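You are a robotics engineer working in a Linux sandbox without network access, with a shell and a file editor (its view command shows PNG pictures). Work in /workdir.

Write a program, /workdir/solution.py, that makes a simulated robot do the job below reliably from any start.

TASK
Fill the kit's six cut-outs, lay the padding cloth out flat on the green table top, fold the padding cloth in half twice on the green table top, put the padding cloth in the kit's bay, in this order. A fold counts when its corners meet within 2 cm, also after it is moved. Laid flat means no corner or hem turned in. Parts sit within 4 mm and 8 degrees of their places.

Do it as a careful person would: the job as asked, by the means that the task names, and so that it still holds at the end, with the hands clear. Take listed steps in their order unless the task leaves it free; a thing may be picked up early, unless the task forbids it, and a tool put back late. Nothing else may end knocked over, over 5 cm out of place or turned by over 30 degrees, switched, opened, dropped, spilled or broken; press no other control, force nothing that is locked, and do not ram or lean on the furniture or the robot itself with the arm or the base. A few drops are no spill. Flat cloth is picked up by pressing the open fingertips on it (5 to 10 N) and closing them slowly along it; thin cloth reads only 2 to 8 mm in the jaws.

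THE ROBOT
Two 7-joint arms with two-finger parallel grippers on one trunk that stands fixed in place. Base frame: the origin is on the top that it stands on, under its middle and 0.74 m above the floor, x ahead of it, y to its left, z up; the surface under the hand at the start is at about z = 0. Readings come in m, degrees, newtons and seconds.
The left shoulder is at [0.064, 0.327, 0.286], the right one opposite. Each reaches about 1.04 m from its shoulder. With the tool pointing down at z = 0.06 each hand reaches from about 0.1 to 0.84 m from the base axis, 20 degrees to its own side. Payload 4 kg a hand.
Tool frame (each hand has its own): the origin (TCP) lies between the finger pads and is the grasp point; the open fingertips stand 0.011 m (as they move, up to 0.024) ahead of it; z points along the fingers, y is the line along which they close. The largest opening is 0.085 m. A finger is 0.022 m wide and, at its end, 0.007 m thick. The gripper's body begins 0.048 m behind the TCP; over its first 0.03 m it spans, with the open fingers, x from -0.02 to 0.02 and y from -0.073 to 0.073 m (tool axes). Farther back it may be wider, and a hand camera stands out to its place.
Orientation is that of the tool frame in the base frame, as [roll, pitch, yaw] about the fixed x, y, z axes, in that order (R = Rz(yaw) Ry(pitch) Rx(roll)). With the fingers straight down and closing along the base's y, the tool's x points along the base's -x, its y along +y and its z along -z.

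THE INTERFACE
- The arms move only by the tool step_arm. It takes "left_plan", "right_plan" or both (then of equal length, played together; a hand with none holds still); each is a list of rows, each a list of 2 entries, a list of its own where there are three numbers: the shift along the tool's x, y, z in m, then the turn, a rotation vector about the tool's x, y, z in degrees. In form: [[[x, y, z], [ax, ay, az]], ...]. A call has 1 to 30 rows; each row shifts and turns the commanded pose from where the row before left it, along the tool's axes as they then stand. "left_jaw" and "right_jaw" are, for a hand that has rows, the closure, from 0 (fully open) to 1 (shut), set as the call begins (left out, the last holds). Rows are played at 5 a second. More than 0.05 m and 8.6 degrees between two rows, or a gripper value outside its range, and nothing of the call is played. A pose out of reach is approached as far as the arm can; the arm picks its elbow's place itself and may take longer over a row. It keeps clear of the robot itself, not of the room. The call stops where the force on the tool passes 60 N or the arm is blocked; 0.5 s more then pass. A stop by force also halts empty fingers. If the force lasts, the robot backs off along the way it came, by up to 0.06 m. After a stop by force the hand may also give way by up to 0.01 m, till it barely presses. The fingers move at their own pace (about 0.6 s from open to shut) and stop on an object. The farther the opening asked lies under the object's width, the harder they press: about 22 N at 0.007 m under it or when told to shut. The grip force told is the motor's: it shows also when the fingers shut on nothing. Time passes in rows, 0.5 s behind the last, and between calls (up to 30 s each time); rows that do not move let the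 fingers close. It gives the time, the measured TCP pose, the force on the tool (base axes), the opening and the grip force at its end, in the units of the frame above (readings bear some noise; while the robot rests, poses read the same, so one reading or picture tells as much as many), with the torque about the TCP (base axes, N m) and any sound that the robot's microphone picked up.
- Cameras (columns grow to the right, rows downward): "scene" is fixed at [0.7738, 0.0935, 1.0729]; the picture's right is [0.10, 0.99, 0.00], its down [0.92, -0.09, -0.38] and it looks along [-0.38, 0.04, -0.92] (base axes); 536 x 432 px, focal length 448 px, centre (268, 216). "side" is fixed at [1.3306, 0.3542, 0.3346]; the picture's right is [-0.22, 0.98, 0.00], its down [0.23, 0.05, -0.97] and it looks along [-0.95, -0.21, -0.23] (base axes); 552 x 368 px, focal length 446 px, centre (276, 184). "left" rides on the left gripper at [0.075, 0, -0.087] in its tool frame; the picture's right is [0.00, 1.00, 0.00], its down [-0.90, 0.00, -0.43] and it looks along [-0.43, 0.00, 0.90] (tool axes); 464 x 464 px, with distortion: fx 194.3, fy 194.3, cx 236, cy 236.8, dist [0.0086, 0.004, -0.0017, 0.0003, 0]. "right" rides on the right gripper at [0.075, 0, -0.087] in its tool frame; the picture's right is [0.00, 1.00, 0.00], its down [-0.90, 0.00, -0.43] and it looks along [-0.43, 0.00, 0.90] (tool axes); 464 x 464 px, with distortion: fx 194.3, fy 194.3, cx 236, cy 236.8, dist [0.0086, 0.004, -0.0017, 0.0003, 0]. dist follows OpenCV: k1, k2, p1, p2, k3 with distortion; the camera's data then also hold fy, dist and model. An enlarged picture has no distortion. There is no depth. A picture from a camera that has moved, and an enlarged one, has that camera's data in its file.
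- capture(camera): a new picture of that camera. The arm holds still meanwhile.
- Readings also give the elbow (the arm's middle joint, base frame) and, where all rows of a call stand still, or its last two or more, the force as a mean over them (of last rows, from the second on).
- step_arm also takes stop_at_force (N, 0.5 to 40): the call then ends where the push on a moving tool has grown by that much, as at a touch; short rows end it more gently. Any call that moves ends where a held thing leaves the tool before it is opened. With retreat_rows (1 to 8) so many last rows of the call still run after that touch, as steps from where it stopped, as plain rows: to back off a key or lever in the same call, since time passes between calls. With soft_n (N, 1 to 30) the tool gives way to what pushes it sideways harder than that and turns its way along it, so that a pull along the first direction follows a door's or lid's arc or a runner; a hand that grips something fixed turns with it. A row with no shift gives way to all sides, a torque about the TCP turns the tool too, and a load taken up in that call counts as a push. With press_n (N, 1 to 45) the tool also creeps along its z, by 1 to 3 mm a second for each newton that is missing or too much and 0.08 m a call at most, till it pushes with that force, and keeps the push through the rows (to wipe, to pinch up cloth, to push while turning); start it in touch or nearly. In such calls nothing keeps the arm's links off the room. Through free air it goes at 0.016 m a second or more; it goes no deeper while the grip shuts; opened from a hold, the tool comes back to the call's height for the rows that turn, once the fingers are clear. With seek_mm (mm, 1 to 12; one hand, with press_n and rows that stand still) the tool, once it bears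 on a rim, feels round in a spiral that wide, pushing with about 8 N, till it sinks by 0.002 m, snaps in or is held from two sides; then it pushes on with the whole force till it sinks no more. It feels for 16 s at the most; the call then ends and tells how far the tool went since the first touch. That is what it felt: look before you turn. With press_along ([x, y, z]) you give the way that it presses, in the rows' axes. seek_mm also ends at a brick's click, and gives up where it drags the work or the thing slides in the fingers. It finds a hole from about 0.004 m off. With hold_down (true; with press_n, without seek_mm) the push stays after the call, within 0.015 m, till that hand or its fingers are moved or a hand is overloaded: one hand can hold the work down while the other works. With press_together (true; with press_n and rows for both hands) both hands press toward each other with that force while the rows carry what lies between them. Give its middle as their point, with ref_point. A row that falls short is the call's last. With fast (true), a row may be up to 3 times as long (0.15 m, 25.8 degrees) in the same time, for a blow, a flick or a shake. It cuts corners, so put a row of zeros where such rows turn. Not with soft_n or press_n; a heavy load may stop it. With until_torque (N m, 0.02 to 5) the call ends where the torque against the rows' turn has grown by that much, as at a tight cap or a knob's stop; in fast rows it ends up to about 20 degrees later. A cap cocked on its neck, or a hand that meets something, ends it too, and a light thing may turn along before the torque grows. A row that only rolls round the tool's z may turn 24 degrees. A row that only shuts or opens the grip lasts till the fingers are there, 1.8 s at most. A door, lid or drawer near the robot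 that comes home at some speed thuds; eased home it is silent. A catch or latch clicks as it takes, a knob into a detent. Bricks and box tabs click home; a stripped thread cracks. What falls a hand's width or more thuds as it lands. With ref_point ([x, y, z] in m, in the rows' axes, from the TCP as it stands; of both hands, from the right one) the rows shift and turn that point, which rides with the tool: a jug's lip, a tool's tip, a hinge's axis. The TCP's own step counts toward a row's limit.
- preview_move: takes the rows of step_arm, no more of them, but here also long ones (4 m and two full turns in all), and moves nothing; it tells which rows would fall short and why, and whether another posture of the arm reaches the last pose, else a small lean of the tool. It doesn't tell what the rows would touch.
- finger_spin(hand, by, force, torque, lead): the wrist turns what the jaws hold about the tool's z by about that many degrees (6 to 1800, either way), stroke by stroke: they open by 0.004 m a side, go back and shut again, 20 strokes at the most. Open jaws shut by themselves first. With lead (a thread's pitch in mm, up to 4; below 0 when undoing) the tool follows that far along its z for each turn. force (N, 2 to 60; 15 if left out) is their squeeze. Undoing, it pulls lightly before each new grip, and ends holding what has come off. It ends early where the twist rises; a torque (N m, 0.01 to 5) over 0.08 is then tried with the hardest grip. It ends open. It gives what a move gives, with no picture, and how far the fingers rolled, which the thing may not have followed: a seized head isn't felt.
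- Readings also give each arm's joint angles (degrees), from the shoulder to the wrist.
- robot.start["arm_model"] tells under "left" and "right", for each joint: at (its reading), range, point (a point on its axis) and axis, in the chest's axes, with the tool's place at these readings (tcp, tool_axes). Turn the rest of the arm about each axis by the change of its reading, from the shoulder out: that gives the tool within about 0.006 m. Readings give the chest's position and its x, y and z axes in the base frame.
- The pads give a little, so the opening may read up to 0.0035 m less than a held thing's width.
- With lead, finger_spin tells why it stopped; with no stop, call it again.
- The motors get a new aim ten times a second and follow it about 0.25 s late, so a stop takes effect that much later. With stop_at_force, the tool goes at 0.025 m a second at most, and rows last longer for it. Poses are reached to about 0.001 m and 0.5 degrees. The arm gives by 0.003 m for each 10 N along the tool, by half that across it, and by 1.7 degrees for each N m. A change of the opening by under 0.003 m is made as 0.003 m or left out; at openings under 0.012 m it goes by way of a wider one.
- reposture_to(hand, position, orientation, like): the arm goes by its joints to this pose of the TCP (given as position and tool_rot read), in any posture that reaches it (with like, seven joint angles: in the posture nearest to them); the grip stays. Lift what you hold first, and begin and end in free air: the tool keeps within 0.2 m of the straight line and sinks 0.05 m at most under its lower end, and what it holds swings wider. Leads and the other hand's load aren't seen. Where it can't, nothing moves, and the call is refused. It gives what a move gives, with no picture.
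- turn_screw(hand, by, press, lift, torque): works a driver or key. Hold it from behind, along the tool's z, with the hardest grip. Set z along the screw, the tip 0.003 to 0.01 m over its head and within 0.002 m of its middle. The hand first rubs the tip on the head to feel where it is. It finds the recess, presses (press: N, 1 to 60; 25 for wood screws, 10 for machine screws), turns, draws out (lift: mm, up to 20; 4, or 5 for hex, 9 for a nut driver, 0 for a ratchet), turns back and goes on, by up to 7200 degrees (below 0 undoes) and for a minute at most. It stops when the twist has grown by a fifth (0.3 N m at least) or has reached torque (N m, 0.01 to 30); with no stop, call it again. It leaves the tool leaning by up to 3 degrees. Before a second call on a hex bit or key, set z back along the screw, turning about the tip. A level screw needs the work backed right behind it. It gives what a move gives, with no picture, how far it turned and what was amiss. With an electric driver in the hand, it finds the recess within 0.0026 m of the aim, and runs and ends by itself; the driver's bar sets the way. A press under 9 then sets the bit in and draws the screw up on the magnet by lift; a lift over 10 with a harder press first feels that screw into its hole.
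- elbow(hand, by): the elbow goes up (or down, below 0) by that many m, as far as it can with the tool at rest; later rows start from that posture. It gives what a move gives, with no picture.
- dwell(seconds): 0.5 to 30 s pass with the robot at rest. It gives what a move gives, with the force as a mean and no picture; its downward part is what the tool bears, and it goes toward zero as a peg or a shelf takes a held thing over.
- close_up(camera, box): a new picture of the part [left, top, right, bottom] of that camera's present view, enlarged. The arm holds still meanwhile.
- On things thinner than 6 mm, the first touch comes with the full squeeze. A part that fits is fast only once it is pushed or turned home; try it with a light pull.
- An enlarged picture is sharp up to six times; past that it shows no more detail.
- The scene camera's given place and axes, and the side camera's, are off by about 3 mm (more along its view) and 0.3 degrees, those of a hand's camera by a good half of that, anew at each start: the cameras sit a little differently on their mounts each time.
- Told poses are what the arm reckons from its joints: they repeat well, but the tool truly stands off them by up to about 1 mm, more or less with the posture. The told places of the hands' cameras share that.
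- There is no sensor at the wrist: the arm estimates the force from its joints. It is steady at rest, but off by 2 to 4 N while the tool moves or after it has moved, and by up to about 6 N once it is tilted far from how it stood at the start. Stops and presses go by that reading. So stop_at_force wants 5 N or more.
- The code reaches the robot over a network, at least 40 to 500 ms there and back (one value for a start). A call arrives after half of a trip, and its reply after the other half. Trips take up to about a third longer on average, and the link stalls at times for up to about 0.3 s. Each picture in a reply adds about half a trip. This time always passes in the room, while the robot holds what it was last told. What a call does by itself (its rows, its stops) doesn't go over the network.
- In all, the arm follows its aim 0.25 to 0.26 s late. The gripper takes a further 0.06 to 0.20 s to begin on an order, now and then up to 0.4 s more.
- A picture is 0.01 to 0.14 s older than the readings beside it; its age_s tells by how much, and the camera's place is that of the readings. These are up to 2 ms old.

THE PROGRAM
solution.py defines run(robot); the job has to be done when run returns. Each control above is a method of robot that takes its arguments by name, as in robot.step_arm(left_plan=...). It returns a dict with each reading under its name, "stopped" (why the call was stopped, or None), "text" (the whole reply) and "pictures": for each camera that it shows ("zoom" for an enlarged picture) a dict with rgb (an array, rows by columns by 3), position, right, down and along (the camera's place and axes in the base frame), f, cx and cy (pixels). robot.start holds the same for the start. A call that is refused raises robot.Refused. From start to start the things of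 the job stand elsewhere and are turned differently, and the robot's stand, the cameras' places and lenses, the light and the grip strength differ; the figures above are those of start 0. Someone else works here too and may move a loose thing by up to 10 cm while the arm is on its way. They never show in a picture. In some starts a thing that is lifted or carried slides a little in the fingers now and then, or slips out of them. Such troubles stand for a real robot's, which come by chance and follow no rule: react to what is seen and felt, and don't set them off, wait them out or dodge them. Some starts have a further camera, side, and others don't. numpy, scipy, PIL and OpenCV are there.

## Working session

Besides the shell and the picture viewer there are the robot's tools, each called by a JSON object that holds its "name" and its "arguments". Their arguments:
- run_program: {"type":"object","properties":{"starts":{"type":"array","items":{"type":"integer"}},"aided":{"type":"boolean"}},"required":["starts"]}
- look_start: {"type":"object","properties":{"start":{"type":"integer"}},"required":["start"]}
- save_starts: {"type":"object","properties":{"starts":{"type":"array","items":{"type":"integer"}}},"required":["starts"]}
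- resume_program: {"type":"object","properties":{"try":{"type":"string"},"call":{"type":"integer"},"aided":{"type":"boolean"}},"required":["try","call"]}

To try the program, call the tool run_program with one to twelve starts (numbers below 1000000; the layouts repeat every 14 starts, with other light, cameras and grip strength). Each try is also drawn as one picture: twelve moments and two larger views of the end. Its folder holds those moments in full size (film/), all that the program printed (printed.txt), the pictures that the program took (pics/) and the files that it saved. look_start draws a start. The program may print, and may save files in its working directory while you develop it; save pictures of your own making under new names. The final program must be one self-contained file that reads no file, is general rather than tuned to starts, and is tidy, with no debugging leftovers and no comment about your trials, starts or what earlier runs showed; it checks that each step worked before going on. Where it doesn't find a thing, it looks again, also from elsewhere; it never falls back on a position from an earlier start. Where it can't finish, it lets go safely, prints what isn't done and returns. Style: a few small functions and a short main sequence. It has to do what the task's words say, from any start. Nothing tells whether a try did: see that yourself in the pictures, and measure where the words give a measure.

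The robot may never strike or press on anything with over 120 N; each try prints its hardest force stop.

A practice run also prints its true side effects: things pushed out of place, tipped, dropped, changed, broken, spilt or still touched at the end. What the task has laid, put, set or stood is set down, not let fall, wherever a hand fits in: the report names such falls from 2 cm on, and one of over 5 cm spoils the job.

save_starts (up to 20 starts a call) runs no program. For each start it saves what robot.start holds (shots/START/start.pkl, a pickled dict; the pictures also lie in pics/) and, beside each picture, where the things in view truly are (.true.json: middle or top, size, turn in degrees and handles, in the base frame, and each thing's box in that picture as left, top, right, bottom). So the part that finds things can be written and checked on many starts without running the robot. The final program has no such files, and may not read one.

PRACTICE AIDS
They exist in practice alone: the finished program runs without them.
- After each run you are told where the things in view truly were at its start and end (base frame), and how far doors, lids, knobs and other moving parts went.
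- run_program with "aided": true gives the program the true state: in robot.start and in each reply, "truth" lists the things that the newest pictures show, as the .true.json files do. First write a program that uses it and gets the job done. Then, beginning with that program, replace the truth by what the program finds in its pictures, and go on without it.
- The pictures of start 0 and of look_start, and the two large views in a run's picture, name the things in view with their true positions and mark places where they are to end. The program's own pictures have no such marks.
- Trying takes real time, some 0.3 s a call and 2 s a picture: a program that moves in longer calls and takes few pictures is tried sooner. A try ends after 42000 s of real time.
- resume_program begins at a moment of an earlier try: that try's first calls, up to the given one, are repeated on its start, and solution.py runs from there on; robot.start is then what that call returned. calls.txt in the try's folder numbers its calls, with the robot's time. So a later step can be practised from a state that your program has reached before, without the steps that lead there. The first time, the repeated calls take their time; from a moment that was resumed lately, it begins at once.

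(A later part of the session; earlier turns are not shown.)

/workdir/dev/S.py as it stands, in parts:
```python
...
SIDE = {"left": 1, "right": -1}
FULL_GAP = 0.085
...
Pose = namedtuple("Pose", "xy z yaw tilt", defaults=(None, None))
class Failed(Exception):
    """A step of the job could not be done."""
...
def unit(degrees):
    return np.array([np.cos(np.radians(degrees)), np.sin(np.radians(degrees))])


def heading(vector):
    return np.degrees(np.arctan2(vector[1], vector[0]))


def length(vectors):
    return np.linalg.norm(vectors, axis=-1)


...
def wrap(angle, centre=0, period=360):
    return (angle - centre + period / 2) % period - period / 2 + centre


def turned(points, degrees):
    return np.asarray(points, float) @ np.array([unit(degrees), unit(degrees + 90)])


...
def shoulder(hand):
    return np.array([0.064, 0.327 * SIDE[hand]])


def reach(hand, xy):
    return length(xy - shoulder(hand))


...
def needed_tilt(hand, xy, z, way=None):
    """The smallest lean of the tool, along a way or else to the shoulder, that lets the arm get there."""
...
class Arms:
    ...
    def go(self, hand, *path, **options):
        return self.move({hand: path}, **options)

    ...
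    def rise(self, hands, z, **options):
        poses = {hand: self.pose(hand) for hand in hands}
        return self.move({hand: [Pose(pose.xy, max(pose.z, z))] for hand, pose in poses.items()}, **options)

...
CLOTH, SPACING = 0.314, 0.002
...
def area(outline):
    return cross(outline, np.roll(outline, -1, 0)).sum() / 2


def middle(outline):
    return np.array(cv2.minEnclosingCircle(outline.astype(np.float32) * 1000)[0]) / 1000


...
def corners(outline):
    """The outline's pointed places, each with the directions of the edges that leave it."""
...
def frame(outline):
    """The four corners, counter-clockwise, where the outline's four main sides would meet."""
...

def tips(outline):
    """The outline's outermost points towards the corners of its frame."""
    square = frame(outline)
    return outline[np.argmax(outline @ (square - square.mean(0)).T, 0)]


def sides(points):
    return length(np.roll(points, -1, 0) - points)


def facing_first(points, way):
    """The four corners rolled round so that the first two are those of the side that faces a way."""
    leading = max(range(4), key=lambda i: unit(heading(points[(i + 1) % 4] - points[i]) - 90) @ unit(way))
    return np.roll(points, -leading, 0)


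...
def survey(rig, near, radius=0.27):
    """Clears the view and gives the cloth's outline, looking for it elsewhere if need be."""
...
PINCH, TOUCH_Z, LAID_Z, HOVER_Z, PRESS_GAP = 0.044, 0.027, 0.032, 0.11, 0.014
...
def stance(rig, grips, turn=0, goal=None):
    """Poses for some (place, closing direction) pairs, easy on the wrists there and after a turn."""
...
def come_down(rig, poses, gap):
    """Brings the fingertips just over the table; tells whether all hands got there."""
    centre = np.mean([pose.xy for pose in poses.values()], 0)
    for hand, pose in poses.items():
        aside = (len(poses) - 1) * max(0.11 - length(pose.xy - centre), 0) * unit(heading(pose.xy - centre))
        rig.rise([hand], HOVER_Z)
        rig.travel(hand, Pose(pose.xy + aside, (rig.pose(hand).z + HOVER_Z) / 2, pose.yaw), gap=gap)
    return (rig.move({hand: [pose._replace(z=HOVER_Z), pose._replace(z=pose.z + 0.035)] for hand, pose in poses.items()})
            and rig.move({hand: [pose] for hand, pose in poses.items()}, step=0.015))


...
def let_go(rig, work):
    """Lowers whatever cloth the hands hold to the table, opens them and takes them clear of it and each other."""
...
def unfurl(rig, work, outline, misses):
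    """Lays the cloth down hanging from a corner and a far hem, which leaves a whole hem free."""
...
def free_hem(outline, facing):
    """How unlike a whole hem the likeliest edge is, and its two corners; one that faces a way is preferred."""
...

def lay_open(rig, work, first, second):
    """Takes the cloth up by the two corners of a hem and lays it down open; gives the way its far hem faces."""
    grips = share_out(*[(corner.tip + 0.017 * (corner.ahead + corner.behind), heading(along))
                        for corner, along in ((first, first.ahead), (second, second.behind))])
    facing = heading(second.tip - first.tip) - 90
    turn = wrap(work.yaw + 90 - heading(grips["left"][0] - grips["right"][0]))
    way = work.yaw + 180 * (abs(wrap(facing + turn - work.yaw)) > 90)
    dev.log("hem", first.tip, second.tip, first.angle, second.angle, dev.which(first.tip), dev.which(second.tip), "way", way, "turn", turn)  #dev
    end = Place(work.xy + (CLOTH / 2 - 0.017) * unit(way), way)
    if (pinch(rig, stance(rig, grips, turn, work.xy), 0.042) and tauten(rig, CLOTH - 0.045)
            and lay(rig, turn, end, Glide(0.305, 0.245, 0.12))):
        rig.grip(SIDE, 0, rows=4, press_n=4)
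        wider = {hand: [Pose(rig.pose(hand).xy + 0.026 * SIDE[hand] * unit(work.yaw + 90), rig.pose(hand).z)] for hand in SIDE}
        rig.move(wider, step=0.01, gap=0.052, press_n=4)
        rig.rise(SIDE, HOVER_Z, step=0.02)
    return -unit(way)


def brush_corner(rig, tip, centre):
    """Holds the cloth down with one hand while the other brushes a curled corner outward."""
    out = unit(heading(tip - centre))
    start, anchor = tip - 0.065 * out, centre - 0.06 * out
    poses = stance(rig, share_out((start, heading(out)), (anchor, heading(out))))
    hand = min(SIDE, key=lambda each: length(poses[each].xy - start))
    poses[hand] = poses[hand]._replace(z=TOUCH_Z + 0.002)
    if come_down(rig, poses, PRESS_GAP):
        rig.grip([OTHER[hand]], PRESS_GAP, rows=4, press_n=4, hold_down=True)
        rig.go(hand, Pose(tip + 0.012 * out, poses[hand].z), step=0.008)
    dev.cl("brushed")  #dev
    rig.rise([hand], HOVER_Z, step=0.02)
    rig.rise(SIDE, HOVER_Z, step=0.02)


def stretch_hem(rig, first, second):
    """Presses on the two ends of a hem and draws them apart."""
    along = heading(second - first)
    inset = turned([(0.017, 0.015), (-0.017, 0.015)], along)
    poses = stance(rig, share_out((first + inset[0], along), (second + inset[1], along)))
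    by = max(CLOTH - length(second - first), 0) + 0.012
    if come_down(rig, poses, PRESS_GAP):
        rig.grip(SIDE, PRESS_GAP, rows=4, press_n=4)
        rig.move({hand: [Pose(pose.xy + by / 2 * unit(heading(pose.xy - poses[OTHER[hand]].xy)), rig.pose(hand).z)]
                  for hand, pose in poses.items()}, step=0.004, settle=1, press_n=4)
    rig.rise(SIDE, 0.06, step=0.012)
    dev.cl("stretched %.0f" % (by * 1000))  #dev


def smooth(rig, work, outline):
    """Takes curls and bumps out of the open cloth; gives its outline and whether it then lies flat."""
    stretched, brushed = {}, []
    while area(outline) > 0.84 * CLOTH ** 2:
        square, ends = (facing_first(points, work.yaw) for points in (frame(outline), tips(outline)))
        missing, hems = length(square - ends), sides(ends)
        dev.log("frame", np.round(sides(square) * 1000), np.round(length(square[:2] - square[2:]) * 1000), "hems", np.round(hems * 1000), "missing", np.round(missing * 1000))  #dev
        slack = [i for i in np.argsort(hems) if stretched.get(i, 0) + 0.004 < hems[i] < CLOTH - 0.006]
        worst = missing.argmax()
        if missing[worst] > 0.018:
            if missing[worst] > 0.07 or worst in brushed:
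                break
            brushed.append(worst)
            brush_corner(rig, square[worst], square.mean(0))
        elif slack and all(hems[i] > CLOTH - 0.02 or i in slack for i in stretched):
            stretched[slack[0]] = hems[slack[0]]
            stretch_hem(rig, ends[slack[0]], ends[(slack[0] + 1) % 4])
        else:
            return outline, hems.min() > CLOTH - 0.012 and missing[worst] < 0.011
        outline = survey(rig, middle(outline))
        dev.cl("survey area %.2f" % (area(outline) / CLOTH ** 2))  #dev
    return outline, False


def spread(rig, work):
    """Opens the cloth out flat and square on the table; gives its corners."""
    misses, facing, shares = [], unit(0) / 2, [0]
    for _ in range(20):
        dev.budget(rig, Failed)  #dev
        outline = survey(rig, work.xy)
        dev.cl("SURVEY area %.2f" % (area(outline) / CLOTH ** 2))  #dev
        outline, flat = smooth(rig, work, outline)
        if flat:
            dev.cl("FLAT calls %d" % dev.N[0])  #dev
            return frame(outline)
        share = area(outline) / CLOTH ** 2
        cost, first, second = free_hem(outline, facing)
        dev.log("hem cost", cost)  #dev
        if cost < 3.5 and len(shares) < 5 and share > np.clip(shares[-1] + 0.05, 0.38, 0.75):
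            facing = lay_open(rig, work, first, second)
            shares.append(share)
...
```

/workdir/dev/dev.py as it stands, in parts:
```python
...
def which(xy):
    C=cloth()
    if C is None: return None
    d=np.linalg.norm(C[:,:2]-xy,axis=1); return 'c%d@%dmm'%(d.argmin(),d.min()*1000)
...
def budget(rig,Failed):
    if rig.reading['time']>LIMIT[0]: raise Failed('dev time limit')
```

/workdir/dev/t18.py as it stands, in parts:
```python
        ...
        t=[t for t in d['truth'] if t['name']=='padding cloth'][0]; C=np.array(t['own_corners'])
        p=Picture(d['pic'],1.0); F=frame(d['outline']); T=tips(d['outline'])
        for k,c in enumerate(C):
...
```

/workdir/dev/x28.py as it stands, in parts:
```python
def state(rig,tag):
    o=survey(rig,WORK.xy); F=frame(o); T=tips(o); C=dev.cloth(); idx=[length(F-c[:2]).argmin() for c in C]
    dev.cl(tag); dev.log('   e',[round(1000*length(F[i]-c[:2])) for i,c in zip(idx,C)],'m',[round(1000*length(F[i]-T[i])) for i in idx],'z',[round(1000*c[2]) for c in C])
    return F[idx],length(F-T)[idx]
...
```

```bash
cd /workdir && cp -r src dev/src_086 && python3 - <<'E'
import re
s=open('src/g_spread.py').read()
a=s.index('def brush_corner'); b=s.index('def stretch_hem')
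s=s[:a]+'''def iron_corner(rig, tip, centre, missing):
    """Pins the cloth with one finger of a leaning hand while the other lifts a curled corner outward and lays it flat."""
    hand, out = min(SIDE, key=lambda each: abs(reach(each, tip) - 0.5)), unit(heading(tip - centre))
    pin = np.clip(2 * missing + 0.028, 0.055, 0.09)
    yaw = stance(rig, {hand: (tip - pin * out, heading(out))})[hand].yaw
    stroke = []
    for gap, lean in zip(np.linspace(0.012, pin - 0.02, 7), (12, 12, 12, 11, 9, 6, 0)):
        ahead = np.interp(gap, (0.02, 0.05, FULL_GAP), (0.024, 0.0215, 0.011))
        along, z = turned((gap / 2 + 0.007, ahead), lean)
        stroke.append((gap, Pose(tip + (along - pin) * out, z + 0.001, yaw, -lean * out)))
    if come_down(rig, {hand: stroke[0][1]._replace(z=TOUCH_Z + 0.002)}, stroke[0][0]):
        for gap, pose in stroke:
            rig.go(hand, pose, turn=3, settle=2, gap=gap, press_n=7)
    dev.cl("ironed " + dev.which(tip))  #dev
    rig.rise([hand], 0.06, step=0.012)


'''+s[b:]
a=s.index('def smooth')
s=s[:a]+'''def smooth(rig, work, outline):
    """Takes curls and bumps out of the open cloth; gives its outline and by how much that falls short of the whole square."""
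    stretched, ironed = {}, []
    while area(outline) > 0.84 * CLOTH ** 2:
        square = facing_first(frame(outline), work.yaw)
        ends = outline[np.argmax(outline @ (square - square.mean(0)).T, 0)]
        missing, hems = length(square - ends), sides(ends)
        dev.log("frame", np.round(sides(square) * 1000), np.round(length(square[:2] - square[2:]) * 1000), "hems", np.round(hems * 1000), "missing", np.round(missing * 1000))  #dev
        curled = [i for i in np.argsort(-missing) if missing[i] > 0.0095 and ironed.count(i) < 2]
        slack = [i for i in np.argsort(hems) if stretched.get(i, 0) + 0.004 < hems[i] < CLOTH - 0.007]
        if curled and missing.max() < 0.036:
            ironed.append(curled[0])
            iron_corner(rig, square[curled[0]], square.mean(0), missing[curled[0]])
        elif slack and missing.max() < 0.02 and all(hems[i] > CLOTH - 0.02 or i in slack for i in stretched):
            stretched[slack[0]] = hems[slack[0]]
            stretch_hem(rig, ends[slack[0]], ends[(slack[0] + 1) % 4])
        else:
            return outline, max(missing.max(), 0.75 * (CLOTH - hems.min()))
        outline = survey(rig, middle(outline))
        dev.cl("survey area %.2f" % (area(outline) / CLOTH ** 2))  #dev
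    return outline, np.inf


def spread(rig, work):
    """Opens the cloth out flat and square on the table; gives its corners."""
    misses, facing, shares, tolerance = [], unit(0) / 2, [0], 0.01
    for _ in range(20):
        dev.budget(rig, Failed)  #dev
        outline = survey(rig, work.xy)
        dev.cl("SURVEY area %.2f" % (area(outline) / CLOTH ** 2))  #dev
        outline, lack = smooth(rig, work, outline)
        if lack < tolerance:
            dev.cl("FLAT calls %d" % dev.N[0])  #dev
            return frame(outline)
        share, curled = area(outline) / CLOTH ** 2, lack < np.inf
        tolerance = min(tolerance + 0.0015 * curled, 0.018)
        cost, first, second = free_hem(outline, facing)
        dev.log("hem cost", cost)  #dev
        if cost < 3.5 and len(shares) < 6 and share > np.clip(shares[-1] + 0.05, 0.38, 0.75):
            facing = lay_open(rig, work, first, second, curled)
            shares.append(share)
        else:
            unfurl(rig, work, outline, misses)
            facing, shares = unit(0) / 2, [0]
        let_go(rig, work)
    raise Failed("the cloth could not be laid out flat")
'''
s=s.replace('''def lay_open(rig, work, first, second):
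    """Takes the cloth up by the two corners of a hem and lays it down open; gives the way its far hem faces."""''','''def lay_open(rig, work, first, second, over):
    """Takes the cloth up by the two corners of a hem and lays it down open, turned over or not; gives the way its far hem faces."""''')
s=s.replace("way = work.yaw + 180 * (abs(wrap(facing + turn - work.yaw)) > 90)","way = work.yaw + 180 * ((abs(wrap(facing + turn - work.yaw)) > 90) != over)")
open('src/g_spread.py','w').write(s)
s=open('src/e_shape.py').read()
a=s.index('def tips('); b=s.index('def sides(')
s=s[:a]+s[b:]
open('src/e_shape.py','w').write(s)
s=open('src/f_hands.py').read()
s=s.replace('''    """Brings the fingertips just over the table; tells whether all hands got there."""''','''    """Brings the fingertips just over the table, the nearer hand first; tells whether all hands got there."""''')
s=s.replace("    for hand, pose in poses.items():\n        aside =","    for hand, pose in sorted(poses.items(), key=lambda item: item[1].xy[0]):\n        aside =")
open('src/f_hands.py','w').write(s)
s=open('dev/t18.py').read()
s=s.replace("T=tips(d['outline'])","T=d['outline'][np.argmax(d['outline']@(F-F.mean(0)).T,0)]")
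open('dev/t18.py','w').write(s)
s=open('dev/x28.py').read()
s=s.replace("T=tips(o)","T=o[np.argmax(o@(F-F.mean(0)).T,0)]")
open('dev/x28.py','w').write(s)
E
dev/bv.sh dev/x0.py "dev.LIMIT[0]=1800"; cd dev; python3 -c "
from S import *
for r in np.arange(0.2,0.8,0.03): print(round(r,2), needed_tilt('left',shoulder('left')+[r,0],0.027)[0],end='; ')"
```

```text
0.2 11.0; 0.23 6.0; 0.26 -0.0; 0.29 -0.0; 0.32 -0.0; 0.35 -0.0; 0.38 -0.0; 0.41 -0.0; 0.44 -0.0; 0.47 -0.0; 0.5 -0.0; 0.53 -0.0; 0.56 -0.0; 0.59 -0.0; 0.62 -0.0; 0.65 -0.0; 0.68 -0.0; 0.71 -0.0; 0.74 -5.0; 0.77 -11.0; 0.8 -17.0; 
```

{"name": "run_program", "arguments": {"starts": [0,2,4,5,6,7,8,9,10,11,12,13], "aided": true}}

```text
start 0: the program ran to its end; ended at 1157 s after 526 calls; force stops 0; side effects: none; picture: runs/093_start0/film.png
truly, at the start (base frame, m): lashing coil middle [0.396, -0.081, 0.013], turned -134.0 degrees; small cam buckle middle [0.424, 0.202, 0.01], turned -72.0 degrees; edge guard middle [0.487, 0.149, 0.018], turned -156.0 degrees; lashing coil middle [0.497, -0.009, 0.013], turned 40.0 degrees; small cam buckle middle [0.368, 0.095, 0.01], turned 47.0 degrees; edge guard middle [0.283, 0.094, 0.018], turned -145.0 degrees; padding cloth middle [0.198, -0.143, 0.019], its own corners [[0.172, -0.244, 0.007], [0.242, -0.173, 0.002], [0.282, -0.114, 0.001], [0.143, -0.093, 0.002]], 21% lying open; green table top top [0.276, 0.163, 0.0], turned 45.0 degrees; kit's bay top [0.54, 0.365, 0.004], turned 45.0 degrees; leaflet middle [0.362, 0.521, 0.133], turned 42.0 degrees; kit tray middle [0.594, 0.311, 0.012], turned 45.0 degrees
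truly, at the end (base frame, m): lashing coil middle [0.599, 0.213, 0.029], turned -134.0 degrees; small cam buckle middle [0.65, 0.264, 0.026], turned 45.0 degrees; edge guard middle [0.746, 0.265, 0.034], turned 45.0 degrees; lashing coil middle [0.646, 0.167, 0.029], turned 25.0 degrees; small cam buckle middle [0.697, 0.217, 0.026], turned 45.0 degrees; edge guard middle [0.699, 0.313, 0.034], turned 45.0 degrees; padding cloth middle [0.537, 0.365, 0.008], its own corners [[0.435, 0.365, 0.008], [0.434, 0.363, 0.01], [0.428, 0.363, 0.013], [0.44, 0.364, 0.029]], 26% lying open; green table top top [0.276, 0.163, 0.0], turned 45.0 degrees; kit's bay top [0.54, 0.365, 0.004], turned 45.0 degrees; leaflet middle [0.362, 0.521, 0.133], turned 42.0 degrees; kit tray middle [0.594, 0.311, 0.012], turned 45.0 degrees

start 2: the program ran to its end; ended at 2018 s after 972 calls; force stops 0; side effects: none; picture: runs/093_start2/film.png
truly, at the start (base frame, m): lashing coil middle [0.272, -0.099, 0.013], turned 132.0 degrees; small cam buckle middle [0.404, 0.258, 0.01], turned -103.0 degrees; edge guard middle [0.597, 0.06, 0.018], turned 175.0 degrees; lashing coil middle [0.449, 0.038, 0.013], turned 61.0 degrees; small cam buckle middle [0.395, 0.136, 0.01], turned -174.0 degrees; edge guard middle [0.478, -0.057, 0.018], turned -68.0 degrees; padding cloth middle [0.146, -0.069, 0.023], its own corners [[0.087, -0.166, 0.008], [0.177, -0.104, 0.009], [0.257, -0.032, 0.001], [0.088, -0.024, 0.001]], 24% lying open; green table top top [0.276, 0.163, 0.0], turned 45.0 degrees; kit's bay top [0.54, 0.365, 0.004], turned 45.0 degrees; leaflet middle [0.323, 0.475, 0.133], turned 44.0 degrees; kit tray middle [0.594, 0.311, 0.012], turned 45.0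 degrees
truly, at the end (base frame, m): lashing coil middle [0.598, 0.214, 0.029], turned 147.0 degrees; small cam buckle middle [0.698, 0.217, 0.026], turned 45.0 degrees; edge guard middle [0.745, 0.265, 0.034], turned 45.0 degrees; lashing coil middle [0.646, 0.166, 0.029], turned 45.0 degrees; small cam buckle middle [0.649, 0.265, 0.026], turned 45.0 degrees; edge guard middle [0.698, 0.313, 0.034], turned 45.0 degrees; padding cloth middle [0.286, 0.045, 0.004], its own corners [[0.488, 0.076, 0.011], [0.35, -0.128, 0.002], [0.183, 0.125, 0.003], [0.223, 0.224, 0.009]], 72% lying open; green table top top [0.276, 0.163, 0.0], turned 45.0 degrees; kit's bay top [0.54, 0.365, 0.004], turned 45.0 degrees; leaflet middle [0.323, 0.475, 0.133], turned 44.0 degrees; kit tray middle [0.594, 0.311, 0.012], turned 45.0 degrees
Stopped because dev time limit. Not done: spreading, folding and packing the cloth.

start 4: the program ran to its end; ended at 1534 s after 817 calls; force stops 0; side effects: none; picture: runs/093_start4/film.png
truly, at the start (base frame, m): lashing coil middle [0.509, 0.104, 0.013], turned 129.0 degrees; small cam buckle middle [0.34, 0.132, 0.01], turned -16.0 degrees; edge guard middle [0.486, -0.018, 0.018], turned 13.0 degrees; lashing coil middle [0.379, 0.256, 0.013], turned -100.0 degrees; small cam buckle middle [0.436, 0.079, 0.01], turned -143.0 degrees; edge guard middle [0.334, 0.036, 0.018], turned 63.0 degrees; padding cloth middle [0.167, -0.138, 0.021], its own corners [[0.11, -0.229, 0.006], [0.203, -0.184, 0.001], [0.263, -0.138, 0.001], [0.111, -0.067, 0.001]], 22% lying open; green table top top [0.276, 0.163, 0.0], turned 45.0 degrees; kit's bay top [0.54, 0.365, 0.004], turned 45.0 degrees; kit tray middle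 [0.594, 0.311, 0.012], turned 45.0 degrees; leaflet middle [0.396, 0.585, 0.133], turned 41.0 degrees
truly, at the end (base frame, m): lashing coil middle [0.597, 0.215, 0.029], turned 53.0 degrees; small cam buckle middle [0.65, 0.265, 0.026], turned 45.0 degrees; edge guard middle [0.745, 0.265, 0.034], turned 45.0 degrees; lashing coil middle [0.647, 0.166, 0.029], turned -145.0 degrees; small cam buckle middle [0.698, 0.218, 0.026], turned 45.0 degrees; edge guard middle [0.697, 0.313, 0.034], turned 45.0 degrees; padding cloth middle [0.542, 0.369, 0.008], its own corners [[0.437, 0.363, 0.009], [0.447, 0.367, 0.031], [0.439, 0.369, 0.005], [0.441, 0.361, 0.005]], 26% lying open; green table top top [0.276, 0.163, 0.0], turned 45.0 degrees; kit's bay top [0.54, 0.365, 0.004], turned 45.0 degrees; leaflet middle [0.396, 0.585, 0.133], turned 41.0 degrees; kit tray middle [0.594, 0.311, 0.012], turned 45.0 degrees

start 5: the program ran to its end; ended at 1988 s after 894 calls; force stops 0; side effects: none; picture: runs/093_start5/film.png
truly, at the start (base frame, m): lashing coil middle [0.341, -0.062, 0.013], turned -38.0 degrees; small cam buckle middle [0.601, 0.069, 0.01], turned -159.0 degrees; edge guard middle [0.186, 0.062, 0.018], turned -162.0 degrees; lashing coil middle [0.351, 0.047, 0.013], turned -44.0 degrees; small cam buckle middle [0.403, 0.187, 0.01], turned -38.0 degrees; edge guard middle [0.447, 0.035, 0.018], turned 69.0 degrees; padding cloth middle [0.12, -0.141, 0.019], its own corners [[0.095, -0.249, 0.005], [0.162, -0.186, 0.002], [0.2, -0.114, 0.001], [0.063, -0.093, 0.001]], 23% lying open; green table top top [0.276, 0.163, 0.0], turned 45.0 degrees; kit's bay top [0.54, 0.365, 0.004], turned 45.0 degrees; leaflet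 middle [0.346, 0.546, 0.133], turned 43.0 degrees; kit tray middle [0.594, 0.311, 0.012], turned 45.0 degrees
truly, at the end (base frame, m): lashing coil middle [0.599, 0.215, 0.029], turned -37.0 degrees; small cam buckle middle [0.649, 0.265, 0.026], turned 45.0 degrees; edge guard middle [0.698, 0.312, 0.034], turned 45.0 degrees; lashing coil middle [0.646, 0.167, 0.029], turned -43.0 degrees; small cam buckle middle [0.698, 0.216, 0.026], turned 45.0 degrees; edge guard middle [0.745, 0.266, 0.034], turned 45.0 degrees; padding cloth middle [0.283, 0.059, 0.008], its own corners [[0.247, 0.268, 0.016], [0.391, 0.095, 0.016], [0.259, -0.172, 0.008], [0.326, 0.085, 0.012]], 34% lying open; green table top top [0.276, 0.163, 0.0], turned 45.0 degrees; kit's bay top [0.54, 0.365, 0.004], turned 45.0 degrees; leaflet middle [0.346, 0.546, 0.133], turned 43.0 degrees; kit tray middle [0.594, 0.311, 0.012], turned 45.0 degrees
Stopped because dev time limit. Not done: spreading, folding and packing the cloth.

start 6: the program ran to its end; ended at 1110 s after 578 calls; force stops 0; side effects: none; picture: runs/093_start6/film.png
truly, at the start (base frame, m): lashing coil middle [0.355, 0.203, 0.013], turned -131.0 degrees; small cam buckle middle [0.214, 0.258, 0.01], turned -112.0 degrees; edge guard middle [0.213, 0.154, 0.018], turned -160.0 degrees; lashing coil middle [0.459, 0.156, 0.013], turned 172.0 degrees; small cam buckle middle [0.32, 0.302, 0.01], turned 117.0 degrees; edge guard middle [0.236, 0.348, 0.018], turned 94.0 degrees; padding cloth middle [0.34, -0.082, 0.018], its own corners [[0.393, -0.167, 0.01], [0.397, -0.079, 0.001], [0.371, 0.002, 0.001], [0.249, -0.101, 0.001]], 23% lying open; green table top top [0.18, 0.21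, 0.0], turned 90.0 degrees; kit's bay top [0.224, 0.54, 0.004], turned 90.0 degrees; kit tray middle [0.3, 0.54, 0.012], turned 90.0 degrees
truly, at the end (base frame, m): lashing coil middle [0.371, 0.473, 0.029], turned -132.0 degrees; small cam buckle middle [0.372, 0.546, 0.026], turned 90.0 degrees; edge guard middle [0.373, 0.614, 0.034], turned 180.0 degrees; lashing coil middle [0.44, 0.474, 0.029], turned -173.0 degrees; small cam buckle middle [0.441, 0.545, 0.026], turned 90.0 degrees; edge guard middle [0.441, 0.614, 0.034], turned 90.0 degrees; padding cloth middle [0.224, 0.54, 0.008], its own corners [[0.157, 0.462, 0.006], [0.154, 0.463, 0.005], [0.156, 0.462, 0.021], [0.159, 0.461, 0.014]], 26% lying open; green table top top [0.18, 0.21, 0.0], turned 90.0 degrees; kit's bay top [0.224, 0.54, 0.004], turned 90.0 degrees; kit tray middle [0.3, 0.54, 0.012], turned 90.0 degrees

start 7: the program ran to its end; ended at 1881 s after 940 calls; force stops 0; side effects: none; picture: runs/093_start7/film.png
truly, at the start (base frame, m): lashing coil middle [0.572, 0.062, 0.013], turned 118.0 degrees; small cam buckle middle [0.273, 0.035, 0.01], turned -6.0 degrees; edge guard middle [0.44, 0.181, 0.018], turned 156.0 degrees; lashing coil middle [0.367, 0.122, 0.013], turned 69.0 degrees; small cam buckle middle [0.36, -0.013, 0.01], turned -59.0 degrees; edge guard middle [0.467, 0.093, 0.018], turned 22.0 degrees; padding cloth middle [0.186, -0.1, 0.019], its own corners [[0.198, -0.21, 0.009], [0.24, -0.13, 0.001], [0.261, -0.043, 0.001], [0.109, -0.061, 0.002]], 23% lying open; green table top top [0.276, 0.163, 0.0], turned 45.0 degrees; kit's bay top [0.54, 0.365, 0.004], turned 45.0 degrees; leaflet middle [0.293, 0.488, 0.133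], turned 52.0 degrees; kit tray middle [0.594, 0.311, 0.012], turned 45.0 degrees
truly, at the end (base frame, m): lashing coil middle [0.646, 0.165, 0.029], turned 42.0 degrees; small cam buckle middle [0.697, 0.216, 0.026], turned 45.0 degrees; edge guard middle [0.745, 0.264, 0.034], turned 45.0 degrees; lashing coil middle [0.598, 0.214, 0.029], turned 9.0 degrees; small cam buckle middle [0.65, 0.264, 0.026], turned 45.0 degrees; edge guard middle [0.696, 0.312, 0.034], turned 44.0 degrees; padding cloth middle [0.326, 0.027, 0.005], its own corners [[0.303, -0.191, 0.009], [0.419, 0.008, 0.014], [0.255, 0.18, 0.001], [0.436, 0.04, 0.017]], 51% lying open; green table top top [0.276, 0.163, 0.0], turned 45.0 degrees; kit's bay top [0.54, 0.365, 0.004], turned 45.0 degrees; leaflet middle [0.301, 0.485, 0.133], turned 54.0 degrees; kit tray middle [0.594, 0.311, 0.012], turned 45.0 degrees
Stopped because dev time limit. Not done: spreading, folding and packing the cloth.

start 8: the program ran to its end; ended at 1143 s after 537 calls; force stops 0; side effects: none; picture: runs/093_start8/film.png
truly, at the start (base frame, m): lashing coil middle [0.463, 0.028, 0.013], turned 35.0 degrees; small cam buckle middle [0.4, 0.174, 0.01], turned -170.0 degrees; edge guard middle [0.5, 0.13, 0.018], turned -56.0 degrees; lashing coil middle [0.373, 0.075, 0.013], turned 145.0 degrees; small cam buckle middle [0.381, -0.042, 0.01], turned 111.0 degrees; edge guard middle [0.583, 0.091, 0.018], turned -56.0 degrees; padding cloth middle [0.136, -0.145, 0.019], its own corners [[0.139, -0.246, 0.006], [0.188, -0.146, 0.001], [0.203, -0.087, 0.012], [0.084, -0.097, 0.001]], 20% lying open; green table top top [0.276, 0.163, 0.0], turned 45.0 degrees; kit's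 bay top [0.54, 0.365, 0.004], turned 45.0 degrees; leaflet middle [0.317, 0.495, 0.133], turned 45.0 degrees; kit tray middle [0.594, 0.311, 0.012], turned 45.0 degrees
truly, at the end (base frame, m): lashing coil middle [0.647, 0.166, 0.029], turned 36.0 degrees; small cam buckle middle [0.651, 0.264, 0.026], turned 45.0 degrees; edge guard middle [0.698, 0.312, 0.034], turned 45.0 degrees; lashing coil middle [0.598, 0.213, 0.029], turned 85.0 degrees; small cam buckle middle [0.698, 0.216, 0.026], turned 45.0 degrees; edge guard middle [0.746, 0.264, 0.034], turned 45.0 degrees; padding cloth middle [0.542, 0.367, 0.008], its own corners [[0.438, 0.364, 0.005], [0.438, 0.355, 0.007], [0.437, 0.358, 0.018], [0.438, 0.37, 0.005]], 26% lying open; green table top top [0.276, 0.163, 0.0], turned 45.0 degrees; kit's bay top [0.54, 0.365, 0.004], turned 45.0 degrees; leaflet middle [0.317, 0.495, 0.133], turned 45.0 degrees; kit tray middle [0.594, 0.311, 0.012], turned 45.0 degrees

start 9: the program ran to its end; ended at 1994 s after 986 calls; force stops 0; side effects: none; picture: runs/093_start9/film.png
truly, at the start (base frame, m): lashing coil middle [0.503, 0.079, 0.013], turned 40.0 degrees; small cam buckle middle [0.311, 0.114, 0.01], turned 154.0 degrees; edge guard middle [0.472, -0.031, 0.018], turned 153.0 degrees; lashing coil middle [0.284, 0.01, 0.013], turned 104.0 degrees; small cam buckle middle [0.399, -0.109, 0.01], turned -139.0 degrees; edge guard middle [0.481, 0.172, 0.018], turned 38.0 degrees; padding cloth middle [0.162, -0.167, 0.019], its own corners [[0.137, -0.269, 0.006], [0.202, -0.201, 0.001], [0.242, -0.104, 0.001], [0.064, -0.124, 0.001]], 25% lying open; green table top top [0.276, 0.163, 0.0], turned 45.0 degrees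; kit's bay top [0.54, 0.365, 0.004], turned 45.0 degrees; kit tray middle [0.594, 0.311, 0.012], turned 45.0 degrees; leaflet middle [0.318, 0.511, 0.133], turned 49.0 degrees
truly, at the end (base frame, m): lashing coil middle [0.646, 0.165, 0.029], turned 26.0 degrees; small cam buckle middle [0.649, 0.265, 0.026], turned 45.0 degrees; edge guard middle [0.698, 0.311, 0.034], turned 45.0 degrees; lashing coil middle [0.597, 0.213, 0.029], turned 104.0 degrees; small cam buckle middle [0.698, 0.215, 0.026], turned 45.0 degrees; edge guard middle [0.744, 0.264, 0.034], turned 45.0 degrees; padding cloth middle [0.307, 0.036, 0.003], its own corners [[0.165, 0.082, 0.018], [0.292, 0.238, 0.006], [0.521, 0.039, 0.001], [0.36, -0.116, 0.003]], 82% lying open; green table top top [0.276, 0.163, 0.0], turned 45.0 degrees; kit's bay top [0.54, 0.365, 0.004], turned 45.0 degrees; leaflet middle [0.318, 0.511, 0.133], turned 49.0 degrees; kit tray middle [0.594, 0.311, 0.012], turned 45.0 degrees
Stopped because dev time limit. Not done: spreading, folding and packing the cloth.

start 10: the program ran to its end; ended at 1199 s after 629 calls; force stops 0; side effects: none; picture: runs/093_start10/film.png
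truly, at the start (base frame, m): lashing coil middle [0.393, 0.048, 0.013], turned -27.0 degrees; small cam buckle middle [0.545, 0.123, 0.01], turned 92.0 degrees; edge guard middle [0.252, -0.107, 0.018], turned -47.0 degrees; lashing coil middle [0.171, 0.151, 0.013], turned -49.0 degrees; small cam buckle middle [0.336, 0.121, 0.01], turned -166.0 degrees; edge guard middle [0.43, 0.223, 0.018], turned -177.0 degrees; padding cloth middle [0.153, -0.123, 0.023], its own corners [[0.11, -0.205, 0.009], [0.194, -0.164, 0.001], [0.25, -0.079, 0.03], [0.088, -0.075, 0.003]], 22% lying open; green table top top [0.276, 0.163, 0.0], turned 45.0 degrees; kit's bay top [0.54, 0.365, 0.004], turned 45.0 degrees; leaflet middle [0.359, 0.525, 0.133], turned 47.0 degrees; kit tray middle [0.594, 0.311, 0.012], turned 45.0 degrees
truly, at the end (base frame, m): lashing coil middle [0.647, 0.167, 0.029], turned -41.0 degrees; small cam buckle middle [0.697, 0.217, 0.026], turned 45.0 degrees; edge guard middle [0.698, 0.313, 0.034], turned 44.0 degrees; lashing coil middle [0.598, 0.214, 0.029], turned -55.0 degrees; small cam buckle middle [0.65, 0.265, 0.026], turned 44.0 degrees; edge guard middle [0.745, 0.266, 0.034], turned 45.0 degrees; padding cloth middle [0.537, 0.361, 0.008], its own corners [[0.431, 0.356, 0.011], [0.438, 0.355, 0.026], [0.434, 0.362, 0.005], [0.435, 0.354, 0.01]], 26% lying open; green table top top [0.276, 0.163, 0.0], turned 45.0 degrees; kit's bay top [0.54, 0.365, 0.004], turned 45.0 degrees; leaflet middle [0.359, 0.525, 0.133], turned 47.0 degrees; kit tray middle [0.594, 0.311, 0.012], turned 45.0 degrees

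start 11: the program ran to its end; ended at 1867 s after 827 calls; force stops 0; side effects: none; picture: runs/093_start11/film.png
truly, at the start (base frame, m): lashing coil middle [0.246, 0.091, 0.013], turned 80.0 degrees; small cam buckle middle [0.455, 0.005, 0.01], turned 135.0 degrees; edge guard middle [0.54, 0.036, 0.018], turned -78.0 degrees; lashing coil middle [0.375, -0.053, 0.013], turned 147.0 degrees; small cam buckle middle [0.366, 0.195, 0.01], turned -148.0 degrees; edge guard middle [0.381, 0.11, 0.018], turned -94.0 degrees; padding cloth middle [0.171, -0.168, 0.019], its own corners [[0.145, -0.265, 0.006], [0.213, -0.205, 0.001], [0.249, -0.128, 0.004], [0.098, -0.116, 0.002]], 23% lying open; green table top top [0.276, 0.163, 0.0], turned 45.0 degrees; kit's bay top [0.54, 0.365, 0.004], turned 45.0 degrees; leaflet middle [0.354, 0.518, 0.133], turned 44.0 degrees; kit tray middle [0.594, 0.311, 0.012], turned 45.0 degrees
truly, at the end (base frame, m): lashing coil middle [0.599, 0.214, 0.029], turned 95.0 degrees; small cam buckle middle [0.649, 0.266, 0.026], turned 45.0 degrees; edge guard middle [0.746, 0.264, 0.034], turned 45.0 degrees; lashing coil middle [0.647, 0.165, 0.029], turned 146.0 degrees; small cam buckle middle [0.697, 0.216, 0.026], turned 45.0 degrees; edge guard middle [0.698, 0.313, 0.034], turned 45.0 degrees; padding cloth middle [0.312, 0.049, 0.006], its own corners [[0.491, 0.039, 0.001], [0.301, 0.249, 0.013], [0.377, 0.032, 0.001], [0.267, -0.116, 0.004]], 63% lying open; green table top top [0.276, 0.163, 0.0], turned 45.0 degrees; kit's bay top [0.54, 0.365, 0.004], turned 45.0 degrees; leaflet middle [0.354, 0.518, 0.133], turned 44.0 degrees; kit tray middle [0.594, 0.311, 0.012], turned 45.0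 degrees
Stopped because dev time limit. Not done: spreading, folding and packing the cloth.

start 12: the program ran to its end; ended at 1828 s after 889 calls; force stops 0; side effects: none; picture: runs/093_start12/film.png
truly, at the start (base frame, m): lashing coil middle [0.582, 0.028, 0.013], turned 34.0 degrees; small cam buckle middle [0.339, 0.238, 0.01], turned -117.0 degrees; edge guard middle [0.484, 0.169, 0.018], turned 58.0 degrees; lashing coil middle [0.416, 0.09, 0.013], turned 34.0 degrees; small cam buckle middle [0.384, -0.038, 0.01], turned 72.0 degrees; edge guard middle [0.272, 0.083, 0.018], turned -133.0 degrees; padding cloth middle [0.203, -0.084, 0.022], its own corners [[0.136, -0.167, 0.007], [0.233, -0.132, 0.001], [0.299, -0.092, 0.001], [0.157, -0.015, 0.001]], 21% lying open; green table top top [0.276, 0.163, 0.0], turned 45.0 degrees; kit's bay top [0.54, 0.365, 0.004], turned 45.0 degrees; leaflet middle [0.383, 0.561, 0.133], turned 41.0 degrees; kit tray middle [0.594, 0.311, 0.012], turned 45.0 degrees
truly, at the end (base frame, m): lashing coil middle [0.645, 0.165, 0.029], turned 19.0 degrees; small cam buckle middle [0.697, 0.216, 0.026], turned 45.0 degrees; edge guard middle [0.746, 0.264, 0.034], turned 45.0 degrees; lashing coil middle [0.597, 0.214, 0.029], turned 19.0 degrees; small cam buckle middle [0.648, 0.264, 0.026], turned 45.0 degrees; edge guard middle [0.698, 0.311, 0.034], turned 45.0 degrees; padding cloth middle [0.356, 0.071, 0.003], its own corners [[0.358, 0.292, 0.005], [0.55, 0.078, 0.021], [0.361, -0.151, 0.001], [0.19, 0.055, 0.001]], 93% lying open; green table top top [0.276, 0.163, 0.0], turned 45.0 degrees; kit's bay top [0.54, 0.365, 0.004], turned 45.0 degrees; leaflet middle [0.383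, 0.561, 0.133], turned 41.0 degrees; kit tray middle [0.594, 0.311, 0.012], turned 45.0 degrees
Stopped because dev time limit. Not done: spreading, folding and packing the cloth.

start 13: the program ran to its end; ended at 2088 s after 963 calls; force stops 0; side effects: none; picture: runs/093_start13/film.png
truly, at the start (base frame, m): lashing coil middle [0.233, 0.25, 0.013], turned -151.0 degrees; small cam buckle middle [0.475, 0.165, 0.01], turned -175.0 degrees; edge guard middle [0.552, 0.05, 0.018], turned -114.0 degrees; lashing coil middle [0.566, 0.281, 0.013], turned -61.0 degrees; small cam buckle middle [0.467, 0.052, 0.01], turned -164.0 degrees; edge guard middle [0.382, 0.096, 0.018], turned -41.0 degrees; padding cloth middle [0.441, -0.08, 0.024], its own corners [[0.484, -0.185, 0.005], [0.497, -0.083, 0.001], [0.475, 0.017, 0.001], [0.378, -0.087, 0.001]], 20% lying open; green table top top [0.28, 0.21, 0.0], turned 90.0 degrees; kit's bay top [0.324, 0.54, 0.004], turned 90.0 degrees; kit tray middle [0.4, 0.54, 0.012], turned 90.0 degrees; leaflet middle [0.09, 0.625, 0.133], turned 93.0 degrees
truly, at the end (base frame, m): lashing coil middle [0.473, 0.475, 0.029], turned -97.0 degrees; small cam buckle middle [0.471, 0.547, 0.026], turned 90.0 degrees; edge guard middle [0.541, 0.614, 0.034], turned 90.0 degrees; lashing coil middle [0.54, 0.474, 0.029], turned -63.0 degrees; small cam buckle middle [0.539, 0.546, 0.026], turned 90.0 degrees; edge guard middle [0.473, 0.615, 0.034], turned 180.0 degrees; padding cloth middle [0.409, 0.008, 0.003], its own corners [[0.27, 0.175, 0.002], [0.481, 0.141, 0.02], [0.484, -0.131, 0.005], [0.264, -0.125, 0.006]], 81% lying open; green table top top [0.28, 0.21, 0.0], turned 90.0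 degrees; kit's bay top [0.324, 0.54, 0.004], turned 90.0 degrees; kit tray middle [0.4, 0.54, 0.012], turned 90.0 degrees
Stopped because dev time limit. Not done: spreading, folding and packing the cloth.
```

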